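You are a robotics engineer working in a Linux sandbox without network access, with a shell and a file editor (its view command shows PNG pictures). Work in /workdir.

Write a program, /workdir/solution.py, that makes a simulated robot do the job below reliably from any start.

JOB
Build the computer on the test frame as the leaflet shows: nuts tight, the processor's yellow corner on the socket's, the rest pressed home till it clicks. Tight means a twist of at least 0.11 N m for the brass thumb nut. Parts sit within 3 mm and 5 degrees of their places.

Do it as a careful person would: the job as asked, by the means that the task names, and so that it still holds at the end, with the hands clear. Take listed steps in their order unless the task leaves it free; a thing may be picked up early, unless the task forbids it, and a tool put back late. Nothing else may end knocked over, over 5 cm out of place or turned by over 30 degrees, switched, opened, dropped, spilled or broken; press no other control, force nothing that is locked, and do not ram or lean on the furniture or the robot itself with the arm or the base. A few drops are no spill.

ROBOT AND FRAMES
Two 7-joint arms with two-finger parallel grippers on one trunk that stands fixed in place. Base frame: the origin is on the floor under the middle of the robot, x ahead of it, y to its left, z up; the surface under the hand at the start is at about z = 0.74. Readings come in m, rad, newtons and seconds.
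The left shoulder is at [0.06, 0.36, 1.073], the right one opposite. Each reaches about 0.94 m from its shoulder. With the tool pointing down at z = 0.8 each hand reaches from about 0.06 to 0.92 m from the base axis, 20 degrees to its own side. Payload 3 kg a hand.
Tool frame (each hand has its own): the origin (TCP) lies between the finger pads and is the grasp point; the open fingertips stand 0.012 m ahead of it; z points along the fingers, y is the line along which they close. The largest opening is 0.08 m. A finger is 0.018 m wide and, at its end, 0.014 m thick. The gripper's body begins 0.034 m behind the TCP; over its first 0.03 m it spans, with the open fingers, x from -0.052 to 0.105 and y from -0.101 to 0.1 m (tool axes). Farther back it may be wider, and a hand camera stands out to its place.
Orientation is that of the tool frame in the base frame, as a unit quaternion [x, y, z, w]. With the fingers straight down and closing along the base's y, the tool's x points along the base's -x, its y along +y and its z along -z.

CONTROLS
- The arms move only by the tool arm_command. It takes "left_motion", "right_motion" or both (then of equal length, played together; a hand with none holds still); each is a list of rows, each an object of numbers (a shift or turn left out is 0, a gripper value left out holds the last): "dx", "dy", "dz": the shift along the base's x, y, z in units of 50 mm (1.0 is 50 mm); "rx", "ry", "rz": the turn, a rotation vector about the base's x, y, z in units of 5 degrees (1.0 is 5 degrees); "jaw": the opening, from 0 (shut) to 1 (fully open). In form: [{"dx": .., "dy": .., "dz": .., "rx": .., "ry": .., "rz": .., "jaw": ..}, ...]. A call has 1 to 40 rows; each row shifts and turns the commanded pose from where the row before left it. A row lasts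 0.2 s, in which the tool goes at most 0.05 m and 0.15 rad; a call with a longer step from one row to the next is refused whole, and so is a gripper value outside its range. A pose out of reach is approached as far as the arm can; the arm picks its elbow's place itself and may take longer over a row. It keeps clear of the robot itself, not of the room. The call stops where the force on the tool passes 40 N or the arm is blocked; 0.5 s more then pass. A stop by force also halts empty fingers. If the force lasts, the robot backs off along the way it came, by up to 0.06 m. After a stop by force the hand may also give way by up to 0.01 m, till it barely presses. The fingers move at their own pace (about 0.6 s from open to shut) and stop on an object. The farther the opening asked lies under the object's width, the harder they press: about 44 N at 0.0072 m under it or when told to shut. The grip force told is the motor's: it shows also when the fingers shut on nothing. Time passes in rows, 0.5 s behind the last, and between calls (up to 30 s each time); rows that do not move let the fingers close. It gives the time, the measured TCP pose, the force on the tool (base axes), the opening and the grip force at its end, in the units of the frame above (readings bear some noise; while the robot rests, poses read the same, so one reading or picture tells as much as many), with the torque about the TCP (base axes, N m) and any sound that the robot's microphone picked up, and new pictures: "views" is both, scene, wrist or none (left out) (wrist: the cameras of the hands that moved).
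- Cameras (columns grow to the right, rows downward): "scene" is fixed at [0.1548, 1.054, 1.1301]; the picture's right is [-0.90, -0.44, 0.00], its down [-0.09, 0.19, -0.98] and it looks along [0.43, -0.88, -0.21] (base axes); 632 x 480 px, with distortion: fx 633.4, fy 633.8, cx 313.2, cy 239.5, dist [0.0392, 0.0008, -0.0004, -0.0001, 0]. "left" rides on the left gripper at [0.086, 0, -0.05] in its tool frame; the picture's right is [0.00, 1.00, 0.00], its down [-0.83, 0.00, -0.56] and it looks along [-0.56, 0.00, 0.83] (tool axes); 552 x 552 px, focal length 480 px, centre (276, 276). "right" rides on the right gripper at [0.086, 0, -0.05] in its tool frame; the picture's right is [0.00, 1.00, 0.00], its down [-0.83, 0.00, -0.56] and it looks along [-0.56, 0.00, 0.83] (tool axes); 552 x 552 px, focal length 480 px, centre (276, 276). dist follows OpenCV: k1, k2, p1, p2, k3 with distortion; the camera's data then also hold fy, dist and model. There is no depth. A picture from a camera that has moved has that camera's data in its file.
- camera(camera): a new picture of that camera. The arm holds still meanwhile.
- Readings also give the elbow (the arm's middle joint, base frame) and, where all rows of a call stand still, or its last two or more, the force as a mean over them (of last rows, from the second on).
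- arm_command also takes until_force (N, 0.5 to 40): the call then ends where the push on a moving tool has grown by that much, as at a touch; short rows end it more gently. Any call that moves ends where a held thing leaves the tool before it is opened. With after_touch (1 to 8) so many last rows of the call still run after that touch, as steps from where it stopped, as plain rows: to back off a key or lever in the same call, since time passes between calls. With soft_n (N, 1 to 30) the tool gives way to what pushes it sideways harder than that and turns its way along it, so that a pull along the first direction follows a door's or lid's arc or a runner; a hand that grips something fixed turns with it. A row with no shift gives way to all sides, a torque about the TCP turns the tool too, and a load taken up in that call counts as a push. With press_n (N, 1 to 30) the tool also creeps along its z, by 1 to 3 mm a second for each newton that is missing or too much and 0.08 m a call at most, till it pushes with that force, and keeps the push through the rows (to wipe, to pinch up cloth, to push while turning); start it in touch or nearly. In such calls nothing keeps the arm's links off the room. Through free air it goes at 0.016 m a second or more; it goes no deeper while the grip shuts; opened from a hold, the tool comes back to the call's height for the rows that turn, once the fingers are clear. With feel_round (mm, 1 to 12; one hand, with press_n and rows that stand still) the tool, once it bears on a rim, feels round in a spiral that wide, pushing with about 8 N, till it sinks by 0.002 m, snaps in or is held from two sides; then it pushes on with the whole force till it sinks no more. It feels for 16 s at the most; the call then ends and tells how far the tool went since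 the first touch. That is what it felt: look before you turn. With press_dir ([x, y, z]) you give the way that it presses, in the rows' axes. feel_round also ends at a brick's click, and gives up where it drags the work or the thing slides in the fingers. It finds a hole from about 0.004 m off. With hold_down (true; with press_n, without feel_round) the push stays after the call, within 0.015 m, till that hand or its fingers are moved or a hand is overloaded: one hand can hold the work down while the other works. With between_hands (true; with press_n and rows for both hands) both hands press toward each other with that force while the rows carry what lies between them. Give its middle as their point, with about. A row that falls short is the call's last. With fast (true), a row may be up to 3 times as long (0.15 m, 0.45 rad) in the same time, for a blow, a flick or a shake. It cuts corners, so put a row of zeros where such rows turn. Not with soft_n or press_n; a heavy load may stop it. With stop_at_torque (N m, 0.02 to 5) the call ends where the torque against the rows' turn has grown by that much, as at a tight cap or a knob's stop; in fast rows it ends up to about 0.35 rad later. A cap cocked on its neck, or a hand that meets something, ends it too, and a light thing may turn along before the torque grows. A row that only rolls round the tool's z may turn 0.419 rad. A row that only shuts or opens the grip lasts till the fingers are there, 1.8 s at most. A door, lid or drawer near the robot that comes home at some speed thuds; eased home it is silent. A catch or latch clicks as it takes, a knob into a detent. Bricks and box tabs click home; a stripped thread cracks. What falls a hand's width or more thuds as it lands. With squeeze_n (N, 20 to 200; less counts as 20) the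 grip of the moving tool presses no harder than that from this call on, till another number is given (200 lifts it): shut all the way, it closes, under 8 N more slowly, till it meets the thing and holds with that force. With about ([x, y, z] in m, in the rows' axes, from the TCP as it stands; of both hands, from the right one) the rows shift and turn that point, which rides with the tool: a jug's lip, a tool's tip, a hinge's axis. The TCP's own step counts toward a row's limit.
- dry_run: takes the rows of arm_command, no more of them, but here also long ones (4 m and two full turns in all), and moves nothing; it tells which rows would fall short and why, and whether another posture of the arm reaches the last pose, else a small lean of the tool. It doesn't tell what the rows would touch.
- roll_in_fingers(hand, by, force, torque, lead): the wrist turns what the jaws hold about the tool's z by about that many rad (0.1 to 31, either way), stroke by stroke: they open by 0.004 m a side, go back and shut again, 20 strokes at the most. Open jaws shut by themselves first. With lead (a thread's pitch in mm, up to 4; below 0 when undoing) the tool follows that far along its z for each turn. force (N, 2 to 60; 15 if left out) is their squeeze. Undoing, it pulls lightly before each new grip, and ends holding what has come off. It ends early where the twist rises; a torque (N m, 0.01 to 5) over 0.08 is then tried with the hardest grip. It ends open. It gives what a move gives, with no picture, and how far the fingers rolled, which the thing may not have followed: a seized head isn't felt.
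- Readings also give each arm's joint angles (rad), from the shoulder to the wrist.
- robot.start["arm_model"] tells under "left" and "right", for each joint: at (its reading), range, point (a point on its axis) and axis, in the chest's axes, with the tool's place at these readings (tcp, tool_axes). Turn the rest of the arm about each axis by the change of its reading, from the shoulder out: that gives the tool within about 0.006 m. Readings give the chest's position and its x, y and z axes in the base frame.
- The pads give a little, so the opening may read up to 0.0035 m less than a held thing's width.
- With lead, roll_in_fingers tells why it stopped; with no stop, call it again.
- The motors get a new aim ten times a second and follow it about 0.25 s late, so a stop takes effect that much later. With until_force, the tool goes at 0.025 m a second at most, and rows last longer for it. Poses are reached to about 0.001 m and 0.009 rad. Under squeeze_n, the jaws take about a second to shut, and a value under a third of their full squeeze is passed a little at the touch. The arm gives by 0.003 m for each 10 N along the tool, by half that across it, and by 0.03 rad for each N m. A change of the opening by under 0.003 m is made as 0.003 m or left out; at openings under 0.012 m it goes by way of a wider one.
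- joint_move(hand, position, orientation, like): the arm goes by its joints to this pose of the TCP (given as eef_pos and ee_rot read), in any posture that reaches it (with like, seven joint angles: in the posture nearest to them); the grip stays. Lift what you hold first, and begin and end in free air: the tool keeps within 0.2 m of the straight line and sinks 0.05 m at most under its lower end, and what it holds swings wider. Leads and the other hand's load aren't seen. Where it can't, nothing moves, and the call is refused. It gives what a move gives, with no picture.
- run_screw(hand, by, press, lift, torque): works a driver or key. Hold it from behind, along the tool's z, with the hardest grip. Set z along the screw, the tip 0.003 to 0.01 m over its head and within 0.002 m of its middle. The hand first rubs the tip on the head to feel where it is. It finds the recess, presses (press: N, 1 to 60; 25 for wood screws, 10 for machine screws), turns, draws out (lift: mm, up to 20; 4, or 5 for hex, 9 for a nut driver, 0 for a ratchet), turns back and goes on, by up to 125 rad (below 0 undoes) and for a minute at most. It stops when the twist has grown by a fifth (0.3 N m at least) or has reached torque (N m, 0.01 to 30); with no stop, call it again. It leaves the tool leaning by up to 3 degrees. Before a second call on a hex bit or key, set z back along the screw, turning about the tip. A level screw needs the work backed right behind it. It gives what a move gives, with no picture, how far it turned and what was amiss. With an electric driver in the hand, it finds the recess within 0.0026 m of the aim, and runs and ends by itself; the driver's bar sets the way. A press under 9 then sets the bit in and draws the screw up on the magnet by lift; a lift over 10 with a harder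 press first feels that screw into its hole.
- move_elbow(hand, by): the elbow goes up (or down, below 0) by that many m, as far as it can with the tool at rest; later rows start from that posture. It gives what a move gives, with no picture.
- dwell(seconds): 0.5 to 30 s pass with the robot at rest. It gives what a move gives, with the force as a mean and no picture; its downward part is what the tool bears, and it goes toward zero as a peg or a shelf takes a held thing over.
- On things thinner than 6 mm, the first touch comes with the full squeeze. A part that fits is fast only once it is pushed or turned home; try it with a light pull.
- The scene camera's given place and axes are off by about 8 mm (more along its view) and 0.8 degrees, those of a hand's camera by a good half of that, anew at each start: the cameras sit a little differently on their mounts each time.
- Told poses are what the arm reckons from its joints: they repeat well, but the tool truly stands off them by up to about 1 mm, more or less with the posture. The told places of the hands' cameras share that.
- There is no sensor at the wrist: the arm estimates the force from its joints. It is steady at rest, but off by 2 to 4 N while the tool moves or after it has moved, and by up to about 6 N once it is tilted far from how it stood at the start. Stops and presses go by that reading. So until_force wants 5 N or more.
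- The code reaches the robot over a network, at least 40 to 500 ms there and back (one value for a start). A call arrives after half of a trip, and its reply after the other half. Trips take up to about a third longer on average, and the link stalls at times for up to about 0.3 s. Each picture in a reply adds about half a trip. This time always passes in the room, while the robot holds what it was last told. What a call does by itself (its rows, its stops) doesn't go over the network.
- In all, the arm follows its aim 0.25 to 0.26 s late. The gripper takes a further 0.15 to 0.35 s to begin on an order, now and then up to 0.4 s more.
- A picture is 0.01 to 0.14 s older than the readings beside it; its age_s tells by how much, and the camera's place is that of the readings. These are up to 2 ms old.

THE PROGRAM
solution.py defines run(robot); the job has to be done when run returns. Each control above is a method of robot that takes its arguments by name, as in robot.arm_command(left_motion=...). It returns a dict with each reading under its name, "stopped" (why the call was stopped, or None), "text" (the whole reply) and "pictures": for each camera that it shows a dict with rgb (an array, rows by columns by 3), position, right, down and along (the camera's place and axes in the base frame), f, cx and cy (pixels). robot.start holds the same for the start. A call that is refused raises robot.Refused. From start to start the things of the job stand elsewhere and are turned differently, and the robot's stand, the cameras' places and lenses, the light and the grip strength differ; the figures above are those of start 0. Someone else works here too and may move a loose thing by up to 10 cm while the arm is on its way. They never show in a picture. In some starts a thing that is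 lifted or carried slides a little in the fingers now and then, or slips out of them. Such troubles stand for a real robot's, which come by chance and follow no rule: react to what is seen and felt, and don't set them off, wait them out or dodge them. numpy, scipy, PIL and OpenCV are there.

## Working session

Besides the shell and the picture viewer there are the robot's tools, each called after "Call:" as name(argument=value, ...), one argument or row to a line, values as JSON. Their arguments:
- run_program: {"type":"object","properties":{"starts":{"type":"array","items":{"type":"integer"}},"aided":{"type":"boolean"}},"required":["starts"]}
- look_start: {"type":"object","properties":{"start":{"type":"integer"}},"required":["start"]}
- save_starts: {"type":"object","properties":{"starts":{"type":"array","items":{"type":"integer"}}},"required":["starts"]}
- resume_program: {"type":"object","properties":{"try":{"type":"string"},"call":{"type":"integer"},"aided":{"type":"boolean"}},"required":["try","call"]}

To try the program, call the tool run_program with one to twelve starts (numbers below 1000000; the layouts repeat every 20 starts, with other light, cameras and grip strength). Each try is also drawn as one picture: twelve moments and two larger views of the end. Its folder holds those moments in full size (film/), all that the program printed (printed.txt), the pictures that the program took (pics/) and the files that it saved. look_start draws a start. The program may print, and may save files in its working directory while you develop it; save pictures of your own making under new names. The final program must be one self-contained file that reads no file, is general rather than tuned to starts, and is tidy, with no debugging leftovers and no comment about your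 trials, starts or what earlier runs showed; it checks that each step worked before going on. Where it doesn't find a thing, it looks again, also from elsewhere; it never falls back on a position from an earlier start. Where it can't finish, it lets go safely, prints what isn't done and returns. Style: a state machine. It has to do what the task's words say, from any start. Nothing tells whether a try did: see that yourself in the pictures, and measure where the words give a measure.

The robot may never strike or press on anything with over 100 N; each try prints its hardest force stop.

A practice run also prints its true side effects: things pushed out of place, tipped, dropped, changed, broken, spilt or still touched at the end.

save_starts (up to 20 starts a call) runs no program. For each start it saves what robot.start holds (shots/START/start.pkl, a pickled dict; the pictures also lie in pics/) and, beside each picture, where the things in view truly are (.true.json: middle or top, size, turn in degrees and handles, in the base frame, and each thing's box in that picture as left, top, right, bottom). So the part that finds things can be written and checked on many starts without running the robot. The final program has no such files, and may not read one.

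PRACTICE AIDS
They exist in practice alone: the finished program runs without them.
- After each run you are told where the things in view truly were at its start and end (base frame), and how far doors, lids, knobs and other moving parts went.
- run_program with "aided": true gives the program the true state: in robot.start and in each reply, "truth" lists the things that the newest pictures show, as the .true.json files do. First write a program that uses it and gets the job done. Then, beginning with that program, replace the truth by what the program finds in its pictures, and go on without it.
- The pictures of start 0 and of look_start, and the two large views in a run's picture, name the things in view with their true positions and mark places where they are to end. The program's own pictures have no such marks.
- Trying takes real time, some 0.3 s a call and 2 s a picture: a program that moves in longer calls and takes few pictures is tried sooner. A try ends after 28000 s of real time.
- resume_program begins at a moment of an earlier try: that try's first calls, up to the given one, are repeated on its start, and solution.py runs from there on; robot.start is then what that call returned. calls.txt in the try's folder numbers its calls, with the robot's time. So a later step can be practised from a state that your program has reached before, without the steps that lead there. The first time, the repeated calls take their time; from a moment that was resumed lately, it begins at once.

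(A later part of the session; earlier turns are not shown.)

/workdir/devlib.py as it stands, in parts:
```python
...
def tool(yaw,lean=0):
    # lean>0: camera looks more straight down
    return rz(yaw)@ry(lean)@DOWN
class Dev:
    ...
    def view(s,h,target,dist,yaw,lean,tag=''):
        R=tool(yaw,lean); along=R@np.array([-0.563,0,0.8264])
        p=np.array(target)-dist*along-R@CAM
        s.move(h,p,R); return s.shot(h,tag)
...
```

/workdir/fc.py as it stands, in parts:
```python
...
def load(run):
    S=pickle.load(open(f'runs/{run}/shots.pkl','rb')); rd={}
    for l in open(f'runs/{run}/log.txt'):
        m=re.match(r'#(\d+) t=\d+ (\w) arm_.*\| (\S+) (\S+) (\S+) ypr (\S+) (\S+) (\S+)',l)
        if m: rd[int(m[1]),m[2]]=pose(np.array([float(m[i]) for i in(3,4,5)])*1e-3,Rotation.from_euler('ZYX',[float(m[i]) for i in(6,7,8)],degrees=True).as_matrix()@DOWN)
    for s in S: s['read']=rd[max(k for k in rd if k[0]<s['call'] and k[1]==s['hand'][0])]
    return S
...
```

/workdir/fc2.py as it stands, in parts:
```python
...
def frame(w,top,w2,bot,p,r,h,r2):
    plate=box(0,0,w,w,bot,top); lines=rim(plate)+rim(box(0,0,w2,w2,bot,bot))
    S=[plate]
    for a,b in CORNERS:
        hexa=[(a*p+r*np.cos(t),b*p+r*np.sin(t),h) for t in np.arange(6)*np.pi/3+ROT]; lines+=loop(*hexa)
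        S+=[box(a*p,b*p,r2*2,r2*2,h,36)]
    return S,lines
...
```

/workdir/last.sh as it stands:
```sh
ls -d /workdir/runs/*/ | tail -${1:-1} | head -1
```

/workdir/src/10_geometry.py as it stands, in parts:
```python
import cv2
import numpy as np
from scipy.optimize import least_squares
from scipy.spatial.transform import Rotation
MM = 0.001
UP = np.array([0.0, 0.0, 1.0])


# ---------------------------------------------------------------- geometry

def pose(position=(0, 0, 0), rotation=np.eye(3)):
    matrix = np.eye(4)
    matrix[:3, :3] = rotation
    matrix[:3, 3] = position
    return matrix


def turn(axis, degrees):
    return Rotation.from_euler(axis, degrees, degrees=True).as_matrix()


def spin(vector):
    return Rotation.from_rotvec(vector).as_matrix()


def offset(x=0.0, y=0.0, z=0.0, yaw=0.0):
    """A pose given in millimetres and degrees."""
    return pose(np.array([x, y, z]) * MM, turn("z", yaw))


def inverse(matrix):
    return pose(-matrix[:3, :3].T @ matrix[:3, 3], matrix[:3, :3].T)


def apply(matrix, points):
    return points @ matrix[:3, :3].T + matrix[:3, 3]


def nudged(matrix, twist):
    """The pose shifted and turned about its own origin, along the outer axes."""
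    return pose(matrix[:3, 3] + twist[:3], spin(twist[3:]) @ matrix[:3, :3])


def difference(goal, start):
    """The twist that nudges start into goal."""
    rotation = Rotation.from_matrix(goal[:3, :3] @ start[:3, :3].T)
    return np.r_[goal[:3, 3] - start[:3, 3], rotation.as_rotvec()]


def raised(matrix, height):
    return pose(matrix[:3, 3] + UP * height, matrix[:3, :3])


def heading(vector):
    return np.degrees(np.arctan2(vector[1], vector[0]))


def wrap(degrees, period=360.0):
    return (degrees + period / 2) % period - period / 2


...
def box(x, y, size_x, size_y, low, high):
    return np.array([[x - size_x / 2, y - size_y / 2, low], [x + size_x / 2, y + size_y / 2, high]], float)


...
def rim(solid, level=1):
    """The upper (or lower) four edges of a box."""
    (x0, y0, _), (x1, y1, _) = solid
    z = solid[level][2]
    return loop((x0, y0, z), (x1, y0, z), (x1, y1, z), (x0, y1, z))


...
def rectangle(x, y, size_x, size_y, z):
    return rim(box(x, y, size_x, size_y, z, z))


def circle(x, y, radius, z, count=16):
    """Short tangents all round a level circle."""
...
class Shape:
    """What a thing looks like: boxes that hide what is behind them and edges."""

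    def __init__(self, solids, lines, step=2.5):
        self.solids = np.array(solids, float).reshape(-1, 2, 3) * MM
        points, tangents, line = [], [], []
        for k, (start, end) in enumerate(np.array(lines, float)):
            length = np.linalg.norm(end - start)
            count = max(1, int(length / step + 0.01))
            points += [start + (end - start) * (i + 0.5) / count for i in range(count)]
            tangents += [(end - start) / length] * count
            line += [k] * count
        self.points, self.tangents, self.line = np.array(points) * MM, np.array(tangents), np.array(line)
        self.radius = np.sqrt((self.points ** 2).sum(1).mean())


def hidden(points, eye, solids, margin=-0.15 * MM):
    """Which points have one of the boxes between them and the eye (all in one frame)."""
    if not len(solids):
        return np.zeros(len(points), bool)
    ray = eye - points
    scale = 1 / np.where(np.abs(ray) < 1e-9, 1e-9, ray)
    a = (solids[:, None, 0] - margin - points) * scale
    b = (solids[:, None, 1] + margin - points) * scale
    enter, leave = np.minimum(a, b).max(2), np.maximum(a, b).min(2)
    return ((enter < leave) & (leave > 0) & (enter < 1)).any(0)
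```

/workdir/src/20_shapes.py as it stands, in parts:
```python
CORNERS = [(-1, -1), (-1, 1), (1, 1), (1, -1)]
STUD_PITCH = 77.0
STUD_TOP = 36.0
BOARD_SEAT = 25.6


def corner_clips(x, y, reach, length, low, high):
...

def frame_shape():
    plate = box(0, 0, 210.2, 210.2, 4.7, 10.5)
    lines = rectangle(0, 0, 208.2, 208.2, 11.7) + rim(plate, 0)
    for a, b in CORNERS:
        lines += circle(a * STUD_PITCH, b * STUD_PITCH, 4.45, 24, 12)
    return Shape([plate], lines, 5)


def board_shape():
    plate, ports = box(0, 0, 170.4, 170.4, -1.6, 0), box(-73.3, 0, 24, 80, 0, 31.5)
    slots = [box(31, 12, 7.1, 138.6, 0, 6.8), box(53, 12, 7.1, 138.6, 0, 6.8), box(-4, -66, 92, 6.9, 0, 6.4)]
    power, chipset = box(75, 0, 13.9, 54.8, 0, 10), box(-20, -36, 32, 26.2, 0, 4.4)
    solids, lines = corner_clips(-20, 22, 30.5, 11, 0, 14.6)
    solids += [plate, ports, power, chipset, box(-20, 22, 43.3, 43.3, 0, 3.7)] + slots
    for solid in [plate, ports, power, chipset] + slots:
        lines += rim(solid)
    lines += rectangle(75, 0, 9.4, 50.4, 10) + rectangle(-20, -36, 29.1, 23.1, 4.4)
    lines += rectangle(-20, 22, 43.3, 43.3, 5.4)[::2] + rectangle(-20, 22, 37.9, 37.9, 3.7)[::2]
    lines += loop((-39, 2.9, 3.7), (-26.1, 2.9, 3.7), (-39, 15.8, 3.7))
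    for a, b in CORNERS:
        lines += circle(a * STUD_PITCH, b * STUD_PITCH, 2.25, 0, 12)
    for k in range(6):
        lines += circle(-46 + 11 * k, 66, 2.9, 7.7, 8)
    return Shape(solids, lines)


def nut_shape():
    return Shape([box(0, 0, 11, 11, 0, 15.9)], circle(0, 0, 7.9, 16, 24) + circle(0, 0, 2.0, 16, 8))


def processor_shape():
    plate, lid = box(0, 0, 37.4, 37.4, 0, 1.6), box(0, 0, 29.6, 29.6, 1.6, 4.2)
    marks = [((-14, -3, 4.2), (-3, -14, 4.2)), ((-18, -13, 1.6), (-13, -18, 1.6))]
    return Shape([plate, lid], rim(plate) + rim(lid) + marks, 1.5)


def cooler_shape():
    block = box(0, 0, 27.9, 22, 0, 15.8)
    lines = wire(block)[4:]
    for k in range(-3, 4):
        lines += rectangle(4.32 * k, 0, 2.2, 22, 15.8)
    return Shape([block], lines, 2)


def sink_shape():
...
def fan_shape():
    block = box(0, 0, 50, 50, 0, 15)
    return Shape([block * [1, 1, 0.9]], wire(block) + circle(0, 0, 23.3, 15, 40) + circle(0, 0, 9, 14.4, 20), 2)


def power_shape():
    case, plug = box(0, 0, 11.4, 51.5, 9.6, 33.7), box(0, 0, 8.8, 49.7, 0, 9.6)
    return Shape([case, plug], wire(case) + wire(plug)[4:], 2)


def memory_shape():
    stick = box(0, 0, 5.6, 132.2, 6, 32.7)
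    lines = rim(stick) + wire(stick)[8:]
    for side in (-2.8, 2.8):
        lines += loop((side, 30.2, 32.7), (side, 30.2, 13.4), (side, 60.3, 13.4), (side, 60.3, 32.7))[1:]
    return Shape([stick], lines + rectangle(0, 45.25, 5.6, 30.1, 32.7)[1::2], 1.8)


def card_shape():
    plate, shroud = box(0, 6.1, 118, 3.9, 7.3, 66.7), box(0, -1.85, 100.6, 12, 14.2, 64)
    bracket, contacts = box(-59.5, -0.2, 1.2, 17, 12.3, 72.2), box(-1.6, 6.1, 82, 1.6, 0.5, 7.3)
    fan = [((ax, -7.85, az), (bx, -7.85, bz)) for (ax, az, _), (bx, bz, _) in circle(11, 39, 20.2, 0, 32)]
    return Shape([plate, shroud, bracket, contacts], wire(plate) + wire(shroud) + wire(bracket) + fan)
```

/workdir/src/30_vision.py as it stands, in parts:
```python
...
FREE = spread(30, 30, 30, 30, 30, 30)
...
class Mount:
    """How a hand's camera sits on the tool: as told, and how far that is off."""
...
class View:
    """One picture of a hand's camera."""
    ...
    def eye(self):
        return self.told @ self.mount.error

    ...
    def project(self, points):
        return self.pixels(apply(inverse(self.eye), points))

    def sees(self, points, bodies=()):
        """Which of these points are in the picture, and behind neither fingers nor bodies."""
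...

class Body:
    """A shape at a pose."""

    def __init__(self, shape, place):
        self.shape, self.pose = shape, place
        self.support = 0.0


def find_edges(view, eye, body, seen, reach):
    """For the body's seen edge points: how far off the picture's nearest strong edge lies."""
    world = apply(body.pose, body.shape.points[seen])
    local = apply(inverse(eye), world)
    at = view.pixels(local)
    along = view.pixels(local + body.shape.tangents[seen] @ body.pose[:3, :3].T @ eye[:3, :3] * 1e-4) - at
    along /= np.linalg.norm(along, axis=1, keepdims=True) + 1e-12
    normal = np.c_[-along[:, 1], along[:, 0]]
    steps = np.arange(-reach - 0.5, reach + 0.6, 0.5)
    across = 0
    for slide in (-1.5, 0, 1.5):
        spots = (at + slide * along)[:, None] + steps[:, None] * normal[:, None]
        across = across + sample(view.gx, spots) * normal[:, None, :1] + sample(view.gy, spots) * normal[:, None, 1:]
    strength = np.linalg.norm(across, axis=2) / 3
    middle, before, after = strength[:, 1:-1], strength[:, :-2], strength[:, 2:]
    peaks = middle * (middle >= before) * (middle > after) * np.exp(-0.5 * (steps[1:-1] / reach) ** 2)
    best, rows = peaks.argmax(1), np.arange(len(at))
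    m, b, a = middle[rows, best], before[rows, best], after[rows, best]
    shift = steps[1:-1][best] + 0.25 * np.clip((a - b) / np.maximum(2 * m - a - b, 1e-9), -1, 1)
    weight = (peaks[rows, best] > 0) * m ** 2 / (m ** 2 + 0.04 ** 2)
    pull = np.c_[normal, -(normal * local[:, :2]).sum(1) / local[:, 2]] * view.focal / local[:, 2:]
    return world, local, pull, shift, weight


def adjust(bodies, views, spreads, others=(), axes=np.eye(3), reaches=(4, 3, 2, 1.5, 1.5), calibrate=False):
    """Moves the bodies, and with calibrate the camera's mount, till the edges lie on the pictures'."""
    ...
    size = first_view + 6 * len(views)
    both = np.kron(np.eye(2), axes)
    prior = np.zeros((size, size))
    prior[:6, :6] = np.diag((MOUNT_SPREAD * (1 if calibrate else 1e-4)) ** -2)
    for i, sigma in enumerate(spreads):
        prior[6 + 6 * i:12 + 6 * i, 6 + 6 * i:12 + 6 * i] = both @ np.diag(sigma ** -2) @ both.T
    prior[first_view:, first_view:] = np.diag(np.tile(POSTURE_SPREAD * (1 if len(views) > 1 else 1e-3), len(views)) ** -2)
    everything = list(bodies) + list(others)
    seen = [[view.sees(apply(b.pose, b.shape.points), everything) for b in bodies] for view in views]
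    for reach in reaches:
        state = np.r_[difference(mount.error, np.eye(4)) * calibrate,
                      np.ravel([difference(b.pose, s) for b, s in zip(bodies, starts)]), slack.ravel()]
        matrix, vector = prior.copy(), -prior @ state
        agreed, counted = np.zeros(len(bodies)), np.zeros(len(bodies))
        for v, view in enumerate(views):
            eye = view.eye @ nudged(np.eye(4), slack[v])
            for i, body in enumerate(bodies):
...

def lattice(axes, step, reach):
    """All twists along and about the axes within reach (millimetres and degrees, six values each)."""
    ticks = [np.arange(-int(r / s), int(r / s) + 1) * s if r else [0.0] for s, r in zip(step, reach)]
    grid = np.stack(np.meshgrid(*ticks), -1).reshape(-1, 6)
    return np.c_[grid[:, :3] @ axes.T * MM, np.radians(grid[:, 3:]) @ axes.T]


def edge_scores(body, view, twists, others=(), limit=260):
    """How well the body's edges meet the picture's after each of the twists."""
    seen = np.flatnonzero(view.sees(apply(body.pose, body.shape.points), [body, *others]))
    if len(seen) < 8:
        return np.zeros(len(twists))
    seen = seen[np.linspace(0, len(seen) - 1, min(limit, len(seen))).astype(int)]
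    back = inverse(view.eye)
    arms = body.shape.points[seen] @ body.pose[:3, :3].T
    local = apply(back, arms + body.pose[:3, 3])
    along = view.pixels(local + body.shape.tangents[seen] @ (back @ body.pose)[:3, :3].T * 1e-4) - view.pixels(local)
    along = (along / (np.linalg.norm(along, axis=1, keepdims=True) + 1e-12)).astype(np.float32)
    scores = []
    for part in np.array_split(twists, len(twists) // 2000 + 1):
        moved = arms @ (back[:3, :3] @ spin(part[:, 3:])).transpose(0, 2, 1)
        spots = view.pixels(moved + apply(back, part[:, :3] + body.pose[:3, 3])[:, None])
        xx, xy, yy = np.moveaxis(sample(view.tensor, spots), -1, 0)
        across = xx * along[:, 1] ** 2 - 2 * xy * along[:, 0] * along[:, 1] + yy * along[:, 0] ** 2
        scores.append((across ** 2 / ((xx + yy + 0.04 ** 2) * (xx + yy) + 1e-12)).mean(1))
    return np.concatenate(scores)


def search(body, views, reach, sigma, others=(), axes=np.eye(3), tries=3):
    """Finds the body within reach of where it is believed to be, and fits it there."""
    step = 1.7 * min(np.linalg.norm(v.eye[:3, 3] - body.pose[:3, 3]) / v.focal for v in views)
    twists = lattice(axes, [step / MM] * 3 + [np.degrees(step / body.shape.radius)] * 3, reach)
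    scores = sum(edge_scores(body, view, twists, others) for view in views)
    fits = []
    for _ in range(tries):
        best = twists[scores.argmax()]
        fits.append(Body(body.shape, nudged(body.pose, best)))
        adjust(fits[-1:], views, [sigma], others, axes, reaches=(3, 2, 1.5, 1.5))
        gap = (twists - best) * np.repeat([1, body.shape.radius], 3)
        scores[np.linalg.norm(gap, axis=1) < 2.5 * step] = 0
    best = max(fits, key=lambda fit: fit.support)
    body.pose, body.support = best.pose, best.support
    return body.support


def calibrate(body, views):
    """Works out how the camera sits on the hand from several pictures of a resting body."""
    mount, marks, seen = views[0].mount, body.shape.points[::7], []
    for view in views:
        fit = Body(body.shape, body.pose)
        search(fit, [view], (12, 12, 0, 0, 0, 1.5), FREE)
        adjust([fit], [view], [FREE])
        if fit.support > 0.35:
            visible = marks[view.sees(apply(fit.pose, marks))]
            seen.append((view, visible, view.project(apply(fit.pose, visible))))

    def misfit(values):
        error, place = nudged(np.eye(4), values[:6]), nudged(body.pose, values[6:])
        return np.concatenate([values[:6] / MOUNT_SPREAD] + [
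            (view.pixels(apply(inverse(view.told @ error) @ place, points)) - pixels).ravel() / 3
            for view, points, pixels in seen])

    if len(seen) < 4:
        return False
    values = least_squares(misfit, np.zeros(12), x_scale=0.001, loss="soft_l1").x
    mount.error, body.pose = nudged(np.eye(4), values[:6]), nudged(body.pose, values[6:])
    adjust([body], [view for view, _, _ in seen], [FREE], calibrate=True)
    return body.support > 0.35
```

```bash
cd /workdir; cut -c1-900 $(./last.sh)/log.txt | grep -v shot | sed 's/ F .*//'
```

```text
      [-0.072, -0.466, -0.091, 2.737, -0.065, 0.878, -0.112] [-0.0089, -0.3632, 1.3919]
#2 t=1171 r arm_ motion=4 | 419.6 -419.2 1080.1 ypr -0.0 0.5 -0.3
      [-0.072, -0.578, -0.08, 2.604, -0.058, 1.122, -0.113] [-0.0442, -0.359, 1.383]
#3 t=1173 r arm_ motion=6 | 488.5 -312.4 984.3 ypr 0.0 34.0 0.0
      [0.038, 0.12, 0.051, 2.114, 0.045, 1.499, 0.073] [0.18, -0.3509, 1.3769]
#4 t=1176 r arm_ motion=14 | 446.2 -384.0 925.8 ypr 89.8 0.4 0.1
      [0.103, -0.227, -0.175, 2.751, -0.08, 0.616, -1.569] [0.0702, -0.3731, 1.3986]
#5 t=1180 r arm_ motion=14 | 375.0 -313.3 926.8 ypr -0.1 0.2 -0.1
      [-0.017, -0.459, 0.202, 2.953, 0.147, 0.648, 0.047] [-0.007, -0.3421, 1.3921]
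#6 t=1185 r arm_ motion=14 | 445.9 -239.5 924.6 ypr -90.0 0.1 0.1
      [1.016, -0.227, -0.75, 2.695, -0.26, 0.628, 2.061] [0.1009, -0.4001, 1.3939]
#7 t=1192 r arm_ motion=34 | 488.6 -335.7 954.4 ypr 150.0 10.1 0.1
      [1.368, -0.768, -1.312, 2.606, -1.115, 0.972, -1.758] [0.097, -0.5762, 1.315]
#8 t=1197 r arm_ motion=22 | 450.6 -249.4 1080.7 ypr -0.1 0.1 -0.0
      [1.016, -0.567, -0.668, 2.482, -0.374, 1.152, 0.59] [0.043, -0.485, 1.3739]
#9 t=1199 r arm_ motion=7 | 550.1 -299.7 899.9 ypr 0.0 0.2 0.0
      [1.112, 0.223, -0.969, 2.407, 0.312, 0.634, -0.101] [0.172, -0.287, 1.3711]
#10 dry right hand would fall short: row 3, 4 (row 3: the arm is stretched; short by 0.087 m and 0.0 rad; another posture of the arm reaches the last pose)
{'stopped': None, 'text': 'right hand would fall short: row 3, 4 (row 3: the arm is stretched; short by 0.087 m and 0.0 rad; another posture of the arm reaches the last pose)', 'right hand would fall short': 'row 3, 4 (row 3: the arm is stretched; short by 0.087 m and 0.0 rad; another posture of the arm reaches the last pose)'}
#11 dry every row is in reach
{'stopped': None, 'text': 'every row is in reach', 'every row is in reach': ''}
#12 t=1202 r join sition=[0.45, -0.35, 0.98] tation=[0, 1, 0, 0] like=[0, 0, 0, 2.4, 0, 0.8, 0] | 449.5 -350.3 979.5 ypr 0.1 -0.1 0.1
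      [0.019, -0.346, 0.005, 2.698, 0.005, 0.787, 0.019] [0.0309, -0.3599, 1.3981]
```

```bash
cd /workdir; mkdir -p old; cp -r src old/src0; python3 - <<'E'
import re
p='src/10_geometry.py'; s=open(p).read()
s=s.replace('''import cv2
import numpy as np
''','''"""Builds the computer on the test frame, step by step as its leaflet shows."""

import re
from collections import namedtuple
from dataclasses import dataclass, replace
from enum import Enum, auto
from itertools import product

import cv2
import numpy as np
''')
s=s.replace('''UP = np.array([0.0, 0.0, 1.0])
''','''UP = np.array([0.0, 0.0, 1.0])
DOWN = np.diag([-1.0, 1.0, -1.0])


class Trouble(Exception):
    """A step did not work out as expected."""
''')
s=s.replace('''def offset(x=0.0''','''def facing(yaw, lean=0.0):
    """Fingers down, the camera looking along yaw; with lean it looks more steeply down."""
    return turn("z", yaw) @ turn("y", lean) @ DOWN


def offset(x=0.0''')
s=s.replace('''def raised(matrix, height):
    return pose(matrix[:3, 3] + UP * height, matrix[:3, :3])
''','''def shifted(matrix, shift):
    return pose(matrix[:3, 3] + shift, matrix[:3, :3])


def raised(matrix, height):
    return shifted(matrix, UP * height)


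def apart(one, other):
    """The level distance between two poses."""
    return np.linalg.norm(one[:2, 3] - other[:2, 3])


def tilt(matrix):
    return np.degrees(np.arccos(np.clip(matrix[2, 2], -1, 1)))
''')
s=s.replace('''def wrap(degrees''','''def tool_yaw(tool):
    """How far a tool pose is turned about the vertical, whatever its lean."""
    _, _, z, w = Rotation.from_matrix(tool[:3, :3] @ DOWN).as_quat()
    return wrap(2 * np.degrees(np.arctan2(z, w)))


def wrap(degrees''')
s=s.replace('''        self.points, self.tangents, self.line = np.array(points) * MM, np.array(tangents), np.array(line)
        self.radius = np.sqrt((self.points ** 2).sum(1).mean())
''','''        self.points, self.tangents, self.line = np.array(points) * MM, np.array(tangents), np.array(line)


class Body:
    """A shape at a pose."""

    def __init__(self, shape, place):
        self.shape, self.pose = shape, place
        self.support = 0.0

    @property
    def points(self):
        return apply(self.pose, self.shape.points)

    @property
    def middle(self):
        return self.points.mean(0)


def box_corners(solids):
    return np.array([[solids[:, i, 0], solids[:, j, 1], solids[:, k, 2]] for i, j, k in product((0, 1), repeat=3)]).transpose(2, 0, 1)


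def gaps(solids, place, body, sweep=np.zeros(3)):
    """How far each box of the body stays from the solids while these move on from place by sweep."""
    between = inverse(place) @ body.pose
    theirs = between[:3, :3].T
    axes = np.r_[np.eye(3), theirs, np.cross(np.eye(3)[:, None], theirs).reshape(-1, 3)]
    lengths = np.linalg.norm(axes, axis=1)
    axes = (axes[lengths > 0.01] / lengths[lengths > 0.01, None]).T
    way = sweep @ place[:3, :3] @ axes / 2
    middles = (solids.mean(1) @ axes + way)[:, None] - apply(between, body.shape.solids.mean(1)) @ axes
    halves = (np.ptp(solids, axis=1) @ np.abs(axes))[:, None] + np.ptp(body.shape.solids, axis=1) @ np.abs(theirs @ axes)
    return (np.abs(middles) - halves / 2 - np.abs(way)).max(2).min(0)
''')
s=s.replace("def __init__(self, solids, lines, step=2.5)","def __init__(self, solids, lines=(), step=2.5)")
s=s.replace('"""What a thing looks like: boxes that hide what is behind them and edges."""','"""What a thing is like: solid boxes, and points on its edges."""')
open(p,'w').write(s)

p='src/20_shapes.py'; s=open(p).read()
s=s.replace('''def frame_shape():
    plate = box(0, 0, 210.2, 210.2, 4.7, 10.5)
    lines = rectangle(0, 0, 208.2, 208.2, 11.7) + rim(plate, 0)
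    for a, b in CORNERS:
        lines += circle(a * STUD_PITCH, b * STUD_PITCH, 4.45, 24, 12)
    return Shape([plate], lines, 5)
''','''def hand_shape(opening):
    """The gripper with its camera and wrist, in the tool's frame."""
    solids = [box(0, 0, 44, 202, -45, -34), box(0, 0, 62, 202, -110, -45), box(-40, 0, 24, 30, -110, -44),
              box(50, 0, 40, 30, -105, -55), box(86, 0, 38, 44, -80, -34), box(0, 0, 120, 120, -300, -110)]
    for side in (-1, 1):
        for thickness, low, high in ((14.6, -7, 12), (18.7, -13, -7), (22.8, -19, -13), (26.3, -34, -19)):
            solids.append(box(0, side * (opening / MM + thickness) / 2, 18 if high > 0 else 21, thickness, low, high))
    return Shape(solids)


def tray_shape(*fittings):
    solids, lines = [box(0, 0, 260, 283, 0, FLOOR), *fittings], []
    for side in (-1, 1):
        solids += [box(side * 127.5, 0, 5, 283, 0, 11), box(0, side * 139, 260, 5, 0, 11)]
        lines += [((side * 130, -128, 11), (side * 130, 128, 11)), ((-116, side * 141.5, 11), (116, side * 141.5, 11))]
    for solid in fittings:
        lines += rim(solid)
    return Shape(solids, lines, 6)


def parts_tray_shape():
    return tray_shape(box(10, -90.5, 24, 24, 4, 12.5), box(10, -5, 13.9, 54.8, 4, 13), box(45, 101, 80, 11.5, 4, 17.6),
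                      box(-55, -54.5, 7.1, 139, 4, 10.5), box(-95, -54.5, 7.1, 139, 4, 10.5), box(43.3, 110, 92, 7, 4, 10.5))


def leaflet_shape():
    sheet = box(0, 0, 420, 297, -3, 0)
    return Shape([sheet], rim(sheet), 8)


def frame_shape():
    plate, face = box(0, 0, 210.2, 210.2, 4.7, 10.5), box(0, 0, 208.2, 208.2, 0, 11.7)
    solids, lines = [plate, face], rim(face) + rim(plate, 0)
    for a, b in CORNERS:
        x, y = a * STUD_PITCH, b * STUD_PITCH
        solids += [box(x, y, 6.2, 6.2, 11.7, 24), box(x, y, 3.6, 3.6, 24, STUD_TOP)]
        lines += circle(x, y, 4.45, 24, 12)
    return Shape(solids, lines, 5)
''')
s=s.replace("BOARD_SEAT = 25.6\n","BOARD_SEAT = 25.6\nFLOOR = 4.0\n")
s=s.replace('''    solids += [plate, ports, power, chipset, box(-20, 22, 43.3, 43.3, 0, 3.7)] + slots
''','''    solids += [plate, ports, power, chipset, box(-20, 22, 43.3, 43.3, 0, 3.0), box(-18.5, 66, 59, 4, 0, 7.7)] + slots
    solids += [box(x, 12 + side * 68, 7.1, 3.5, 0, 11) for x in (31, 53) for side in (-1, 1)]
''')
s+='''

def joined(shape, other, place):
    """The shape with another's boxes added, square to it, at place."""
    corners = apply(place, box_corners(other.solids))
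    both = Shape(np.r_[shape.solids, np.stack([corners.min(1), corners.max(1)], 1)] / MM)
    both.points, both.tangents, both.line = shape.points, shape.tangents, shape.line
    return both
'''
open(p,'w').write(s)

p='src/30_vision.py'; s=open(p).read()
a=s.index('class Body:'); b=s.index('def find_edges'); s=s[:a]+s[b:]
a=s.index('def lattice'); b=s.index('def edge_scores'); 
s=s[:a]+'''def sliding(direction, millimetres):
    return [np.r_[direction / np.linalg.norm(direction) * millimetres * MM, 0, 0, 0]]


def turning(axis, degrees):
    return [np.r_[0, 0, 0, axis * np.radians(degrees)]]


def level(millimetres, degrees):
    """The ways in which a thing can move on a level surface."""
    return sliding(np.eye(3)[0], millimetres) + sliding(np.eye(3)[1], millimetres) + turning(UP, degrees)


'''+s[b:]
a=s.index('def search'); b=s.index('def calibrate')
s=s[:a]+'''def search(body, views, ranges, sigma, others=(), axes=np.eye(3), tries=3):
    """Finds the body within the ranges (twists, either way) of where it is believed to be, and fits it there."""
    counts = []
    for twist in ranges:
        moved = apply(nudged(body.pose, twist), body.shape.points)
        shifts = [np.linalg.norm(view.project(moved) - view.project(body.points), axis=1) for view in views]
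        counts.append(int(np.clip(np.median(shifts, axis=1).max() / 1.7 + 0.5, 1, 60)))
    ticks = np.stack(np.meshgrid(*[np.arange(-n, n + 1) for n in counts]), -1).reshape(-1, len(ranges))
    twists = ticks / counts @ np.array(ranges)
    scores = sum(edge_scores(body, view, twists, others) for view in views)
    fits = []
    for _ in range(tries):
        best = scores.argmax()
        fits.append(Body(body.shape, nudged(body.pose, twists[best])))
        adjust(fits[-1:], views, [sigma], others, axes, reaches=(3, 2, 1.5, 1.5))
        scores[np.linalg.norm(ticks - ticks[best], axis=1) < 2.5] = 0
    best = max(fits, key=lambda fit: fit.support)
    body.pose, body.support = best.pose, best.support
    return body.support


'''+s[b:]
s=s.replace("search(fit, [view], (12, 12, 0, 0, 0, 1.5), FREE)","search(fit, [view], level(14, 2), FREE)")
s=s.replace("view.sees(apply(body.pose, body.shape.points), [body, *others])","view.sees(body.points, [body, *others])").replace("view.sees(apply(b.pose, b.shape.points), everything)","view.sees(b.points, everything)")
open(p,'w').write(s)
E
cat > src/25_parts.py <<'E'


# ---------------------------------------------------------------- the things of the job

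class State(Enum):
    SURVEY = auto()
    CHOOSE = auto()
    FIND = auto()
    PICK = auto()
    HAND_OVER = auto()
    SET_ASIDE = auto()
    INSERT = auto()
    SCREW = auto()
    INSPECT = auto()
    PUSH = auto()
    RECOVER = auto()
    FINISH = auto()
    END = auto()


Hold = namedtuple("Hold", "pose width cost")


def from_above(spots, widths, leans=(0,)):
    """Holds down onto the upright part: the TCP's spots, the best first, and the width for each yaw of the hand."""
    return [Hold(pose(np.array(spot) * MM, facing(yaw + flip, lean)), width * MM, 0.03 * rank + abs(lean) / 150)
            for (rank, spot), (yaw, width), flip, lean in product(enumerate(spots), widths.items(), (0, 180), leans)]


def from_side(spots, widths, leans=(0,)):
    """The same for the part lying on either of its x faces, in the axes that it then has."""
    return [hold._replace(pose=pose(rotation=turn("z", flip) @ turn("y", -90)) @ hold.pose)
            for hold in from_above(spots, widths, leans) for flip in (0, 180)]


def resting(shape, rotation=np.eye(3), support=FLOOR):
    """The pose over the table of a shape that lies, so turned, on a support of that height."""
    lowest = (box_corners(shape.solids) @ rotation[2]).min()
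    return pose(UP * (support * MM - lowest), rotation)


@dataclass(eq=False)
class Kind:
    """A sort of thing. Lengths are in millimetres."""
    name: str
    shape: Shape
    support: float = FLOOR          # height over the table at which it usually stands
    poses: tuple = (np.eye(3),)     # the ways in which it can lie
    turns: int = 1                  # how often it looks the same in a full turn
    holds: tuple = ()
    seats: tuple = ()               # its places on the frame or the board
    rim: float = 0.0                # height over its seat at which it meets its socket
    fixing: State = State.CHOOSE    # what makes it fast
    top: tuple = (0, 0, 0)          # where to push it home

    @property
    def rests(self):
        return [resting(self.shape, rotation, self.support) for rotation in self.poses]


class Thing(Body):
    def __init__(self, kind, place):
        super().__init__(kind.shape, place)
        self.kind = kind


UPRIGHT, ON_SIDE = np.eye(3), turn("y", 90)
FRAME = Kind("test frame", frame_shape(), support=0, turns=4)
BOARD_TRAY = Kind("mainboard tray", tray_shape(), support=0, turns=2)
PARTS_TRAY = Kind("component tray", parts_tray_shape(), support=0)
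LEAFLET = Kind("leaflet", leaflet_shape(), support=-1, poses=(turn("x", 63.2),))
BOARD = Kind("mainboard", board_shape(), support=12.7, rim=12, seats=[offset(z=BOARD_SEAT)],
             holds=from_above([(-73.3, 0, 29)], {90: 24}))
NUT = Kind("thumb nut", nut_shape(), turns=8, rim=10.4, fixing=State.SCREW,
           seats=[offset(a * STUD_PITCH, b * STUD_PITCH) for a, b in CORNERS],
           holds=from_above([(0, 0, 20.5)], {0: 16, 45: 16, 90: 16, 135: 16}))
PROCESSOR = Kind("processor", processor_shape(), support=12.8, rim=2.3, seats=[offset(-20, 22, 3.15)],
                 holds=from_above([(0, 0, 12.4)], {0: 37.4}))
COOLER = Kind("chipset cooler", cooler_shape(), turns=2, rim=2.3, fixing=State.PUSH, top=(0, 0, 15.8),
              seats=[offset(-20, -36, 2.1)], holds=from_above([(0, 0, 19)], {0: 22, 90: 27.9}, (0, 15, -15)))
SINK = Kind("heat sink", sink_shape(), turns=4, rim=5.9, fixing=State.PUSH, top=(0, 0, 29.7),
            seats=[offset(-20, 22, 8.7)], holds=from_above([(0, 0, 26)], {0: 51.8, 90: 51.8}))
FAN = Kind("fan", fan_shape(), turns=4, rim=5.7, fixing=State.PUSH, top=(0, 0, 15),
           seats=[offset(-20, 22, 38.4)], holds=from_above([(0, 0, 16), (0, 0, 20)], {0: 50, 90: 50}, (0, 15, -15)))
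POWER = Kind("power module", power_shape(), poses=(UPRIGHT, ON_SIDE), turns=2, rim=9.5, fixing=State.PUSH,
             top=(0, 0, 33.7), seats=[offset(75, 0, 0.5)],
             holds=from_above([(0, 0, 33)], {90: 11.4})
             + from_side([(17, 0, 8.3), (22, 0, 8.3), (13, 0, 8.3), (17, 0, 11), (22, 0, 11), (13, 0, 11)], {0: 51.5})
             + from_side([(16.85, y, z) for z in (8.3, 11) for y in (0, 12, -12)], {90: 33.7}))
MEMORY = Kind("memory module", memory_shape(), support=4.5, rim=5.8, fixing=State.PUSH, top=(0, 0, 32.7),
              seats=[offset(31, 12, 1), offset(53, 12, 1)],
              holds=from_above([(0, y, z) for y in (0, 15, -15, 27, -30) for z in (31, 36)], {90: 5.6}))
CARD = Kind("graphics card", card_shape(), rim=5.8, fixing=State.PUSH, top=(-1.6, 6.1, 66.7),
            seats=[offset(-2.7, -72.2, 0.6)], holds=from_above([(x, 0.1, 60) for x in (0, 15, -15)], {0: 15.9}))
FURNITURE = (FRAME, BOARD_TRAY, PARTS_TRAY, LEAFLET)
PARTS = (BOARD, NUT, PROCESSOR, COOLER, SINK, FAN, POWER, MEMORY, CARD)
E
cat > src/40_motion.py <<'E'


# ---------------------------------------------------------------- arms

FULL_OPENING = 0.08
WRIST_TRAVEL = 152.0
ARM_LENGTH, WRIST_OFFSET, HAND_LENGTH = 0.712, 0.088, 0.2104


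class Arm:
    """One arm, moved to absolute poses, with what it holds."""

    def __init__(self, robot, side):
        self.robot, self.side = robot, side
        self.sign = 1 if side == "left" else -1
        self.shoulder = np.array(robot.start["arm_model"][side]["point"][0]) + robot.start["chest position"]
        self.clicked = self.calibrated = False
        self.load = self.hold = self.grip = self.grip_seen = None
        self.note(robot.start)
        self.aim, self.mount = self.pose, Mount(self.picture, self.pose)

    def note(self, reply):
        side = self.side
        self.pose = pose(reply[side + "_eef_pos"], Rotation.from_quat(reply[side + "_ee_rot"]).as_matrix())
        self.force, self.opening = np.array(reply[side + "_force"]), reply[side + "_grip_width"]
        self.joints, self.picture = np.array(reply[side + "_joint angles"]), reply["pictures"].get(side)
        self.text, self.stopped = reply["text"], reply["stopped"]
        for sound in re.findall(r"snap|pop", " ".join(re.findall(r"heard:.*", self.text))):
            self.clicked = sound == "snap"
        if self.load:
            self.load.pose = self.pose @ self.grip

    def azimuth(self, tool):
        return heading(tool[:3, 3] - self.shoulder)

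    def wrist(self, tool):
        """The yaw of a tool pose, counted from the middle of the wrist's travel."""
        return wrap(tool_yaw(tool) - self.azimuth(tool) + 45 * self.sign)

    def stretch(self, tool):
        """The share of the arm's length that a tool pose needs."""
        x, y, z = (tool[:3, 3] - HAND_LENGTH * tool[:3, 2] - self.shoulder) @ tool[:3, :3]
        return np.hypot(np.hypot(x, y) - WRIST_OFFSET, z) / ARM_LENGTH

    def reaches(self, tool):
        return 0.22 < self.stretch(tool) < 1 and abs(self.wrist(tool)) < WRIST_TRAVEL

    def holds(self, width):
        return -4.5 * MM < self.opening - width < 2 * MM and self.opening > width / 3

    def play(self, path, jaw=None, **options):
        """Runs rows through these poses. False if the call ended early."""
        for first in range(0, len(path), 40):
            rows = []
            for place in path[first:first + 40]:
                twist = difference(place, self.aim)
                values = np.r_[twist[:3] / 0.05, np.degrees(twist[3:]) / 5]
                rows.append(dict(zip(("dx", "dy", "dz", "rx", "ry", "rz"), values.tolist())))
                if jaw is not None:
                    rows[-1]["jaw"] = float(np.clip(jaw / FULL_OPENING, 0, 1))
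                self.aim = place
            self.note(self.robot.arm_command(**{self.side + "_motion": rows}, **options))
            if self.stopped or "out of reach" in self.text:
                self.aim = self.pose
                return False
        if "press_n" in options:
            self.aim = self.pose
        elif np.linalg.norm(self.force) < 5 and not options:
            self.aim = shifted(self.aim, (self.pose[:3, 3] - self.aim[:3, 3]) / 2)
        return True

    def path(self, start, goals, step=0.04):
        """Straight ways through the goals, turning the way round that the wrist allows."""
        way = []
        for goal in goals:
            yaw = self.wrist(goal) - self.wrist(start) + wrap(self.azimuth(goal) - self.azimuth(start))
            rest = Rotation.from_matrix(turn("z", -yaw) @ goal[:3, :3] @ start[:3, :3].T).as_rotvec()
            shift = goal[:3, 3] - start[:3, 3]
            count = int(max(np.linalg.norm(shift) / step, (abs(np.radians(yaw)) + np.linalg.norm(rest)) / 0.14)) + 1
            way += [pose(start[:3, 3] + shift * s, turn("z", yaw * s) @ spin(rest * s) @ start[:3, :3])
                    for s in np.arange(1, count + 1) / count] + [goal]
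            start = goal
        return way

    def move(self, *goals, step=0.04, **options):
        if not self.play(self.path(self.aim, goals, step), **options):
            raise Trouble(f"the {self.side} hand was stopped on its way")

    def settle(self, goal, points=np.zeros((1, 3))):
        """Corrects the tool's pose till the points (in its frame) are where the goal has them."""
        for _ in range(6):
            if np.linalg.norm((apply(goal, points) - apply(self.pose, points))[:, :2], axis=1).max() < 0.35 * MM:
                break
            self.move(goal)

    def set_jaws(self, opening):
        self.play([self.aim], jaw=opening)

    def press(self, force, rows=12, **options):
        """Creeps down till the hand bears on something with that force."""
        self.play([self.aim] * rows, press_n=force, press_dir=[0, 0, -1], **options)

    def roll(self, angle, torque):
        """One stroke on a thumb nut: how far the fingers rolled, and whether they met the torque."""
        self.note(self.robot.roll_in_fingers(hand=self.side, by=angle, force=15, torque=torque, lead=THREAD_LEAD))
        self.aim = self.pose
        rolled = re.search(r"fingers rolled: (-?[\d.]+)", self.text)
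        return float(rolled[1]) if rolled else 0.0, "rose to the torque" in self.text

    def untwist(self):
        """Brings the elbow back over the line from shoulder to hand. Needs free air."""
        if abs(self.joints[2]) > 0.6:
            like = self.joints * [0, 1, 0, 1, 0, 1, 1] + np.eye(7)[0] * -np.radians(self.azimuth(self.pose))
            self.note(self.robot.joint_move(hand=self.side, position=self.aim[:3, 3].tolist(), like=like.tolist(),
                                            orientation=Rotation.from_matrix(self.aim[:3, :3]).as_quat().tolist()))
            self.aim = self.pose

    def look(self):
        self.note(self.robot.arm_command(**{self.side + "_motion": [{}]}, views="wrist"))
        return View(self.picture, self.pose, self.mount, self.opening)

    def viewpoint(self, target, distance, yaw, lean):
        """The tool pose from which the camera looks straight at a point."""
        rotation, camera = facing(yaw, lean), self.mount.told
        return pose(target - rotation @ (camera[:3, 3] + distance * camera[:3, 2]), rotation)
E
sed -i 's/^FLOOR = 4.0/FLOOR = 4.0\nTHREAD_LEAD = 0.7/' src/20_shapes.py
python3 -c "
import pickle
s=pickle.load(open('shots/0/start.pkl','rb')); print(list(s), s['chest position'], s['arm_model']['right']['point'][0], s['arm_model']['right']['range'])"; grep -h heard runs/01[4-8]*/log.txt | sed 's/.*w [0-9.]*\/[0-9]*//' | sort | uniq -c
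```

```text
['stopped', 'text', 'time', 'left_eef_pos', 'left_ee_rot', 'left_force', 'left_wrist_torque', 'left_grip_width', 'left_grip_force', 'left_joint angles', 'left_elbow', 'right_eef_pos', 'right_ee_rot', 'right_force', 'right_wrist_torque', 'right_grip_width', 'right_grip_force', 'right_joint angles', 'right_elbow', 'chest position', 'chest axes', 'pictures', 'arm_model'] [0.0001, -0.0, 1.0728] [0.06, -0.36, 0.0] [[-2.86234, 2.86234], [-1.72788, 1.72788], [-2.86234, 2.86234], [0.10472, 3.03687], [-2.86234, 2.86234], [-0.57596, 3.12414], [-3.64774, 2.07694]]
      1  heard: pop
      6  heard: snap
```

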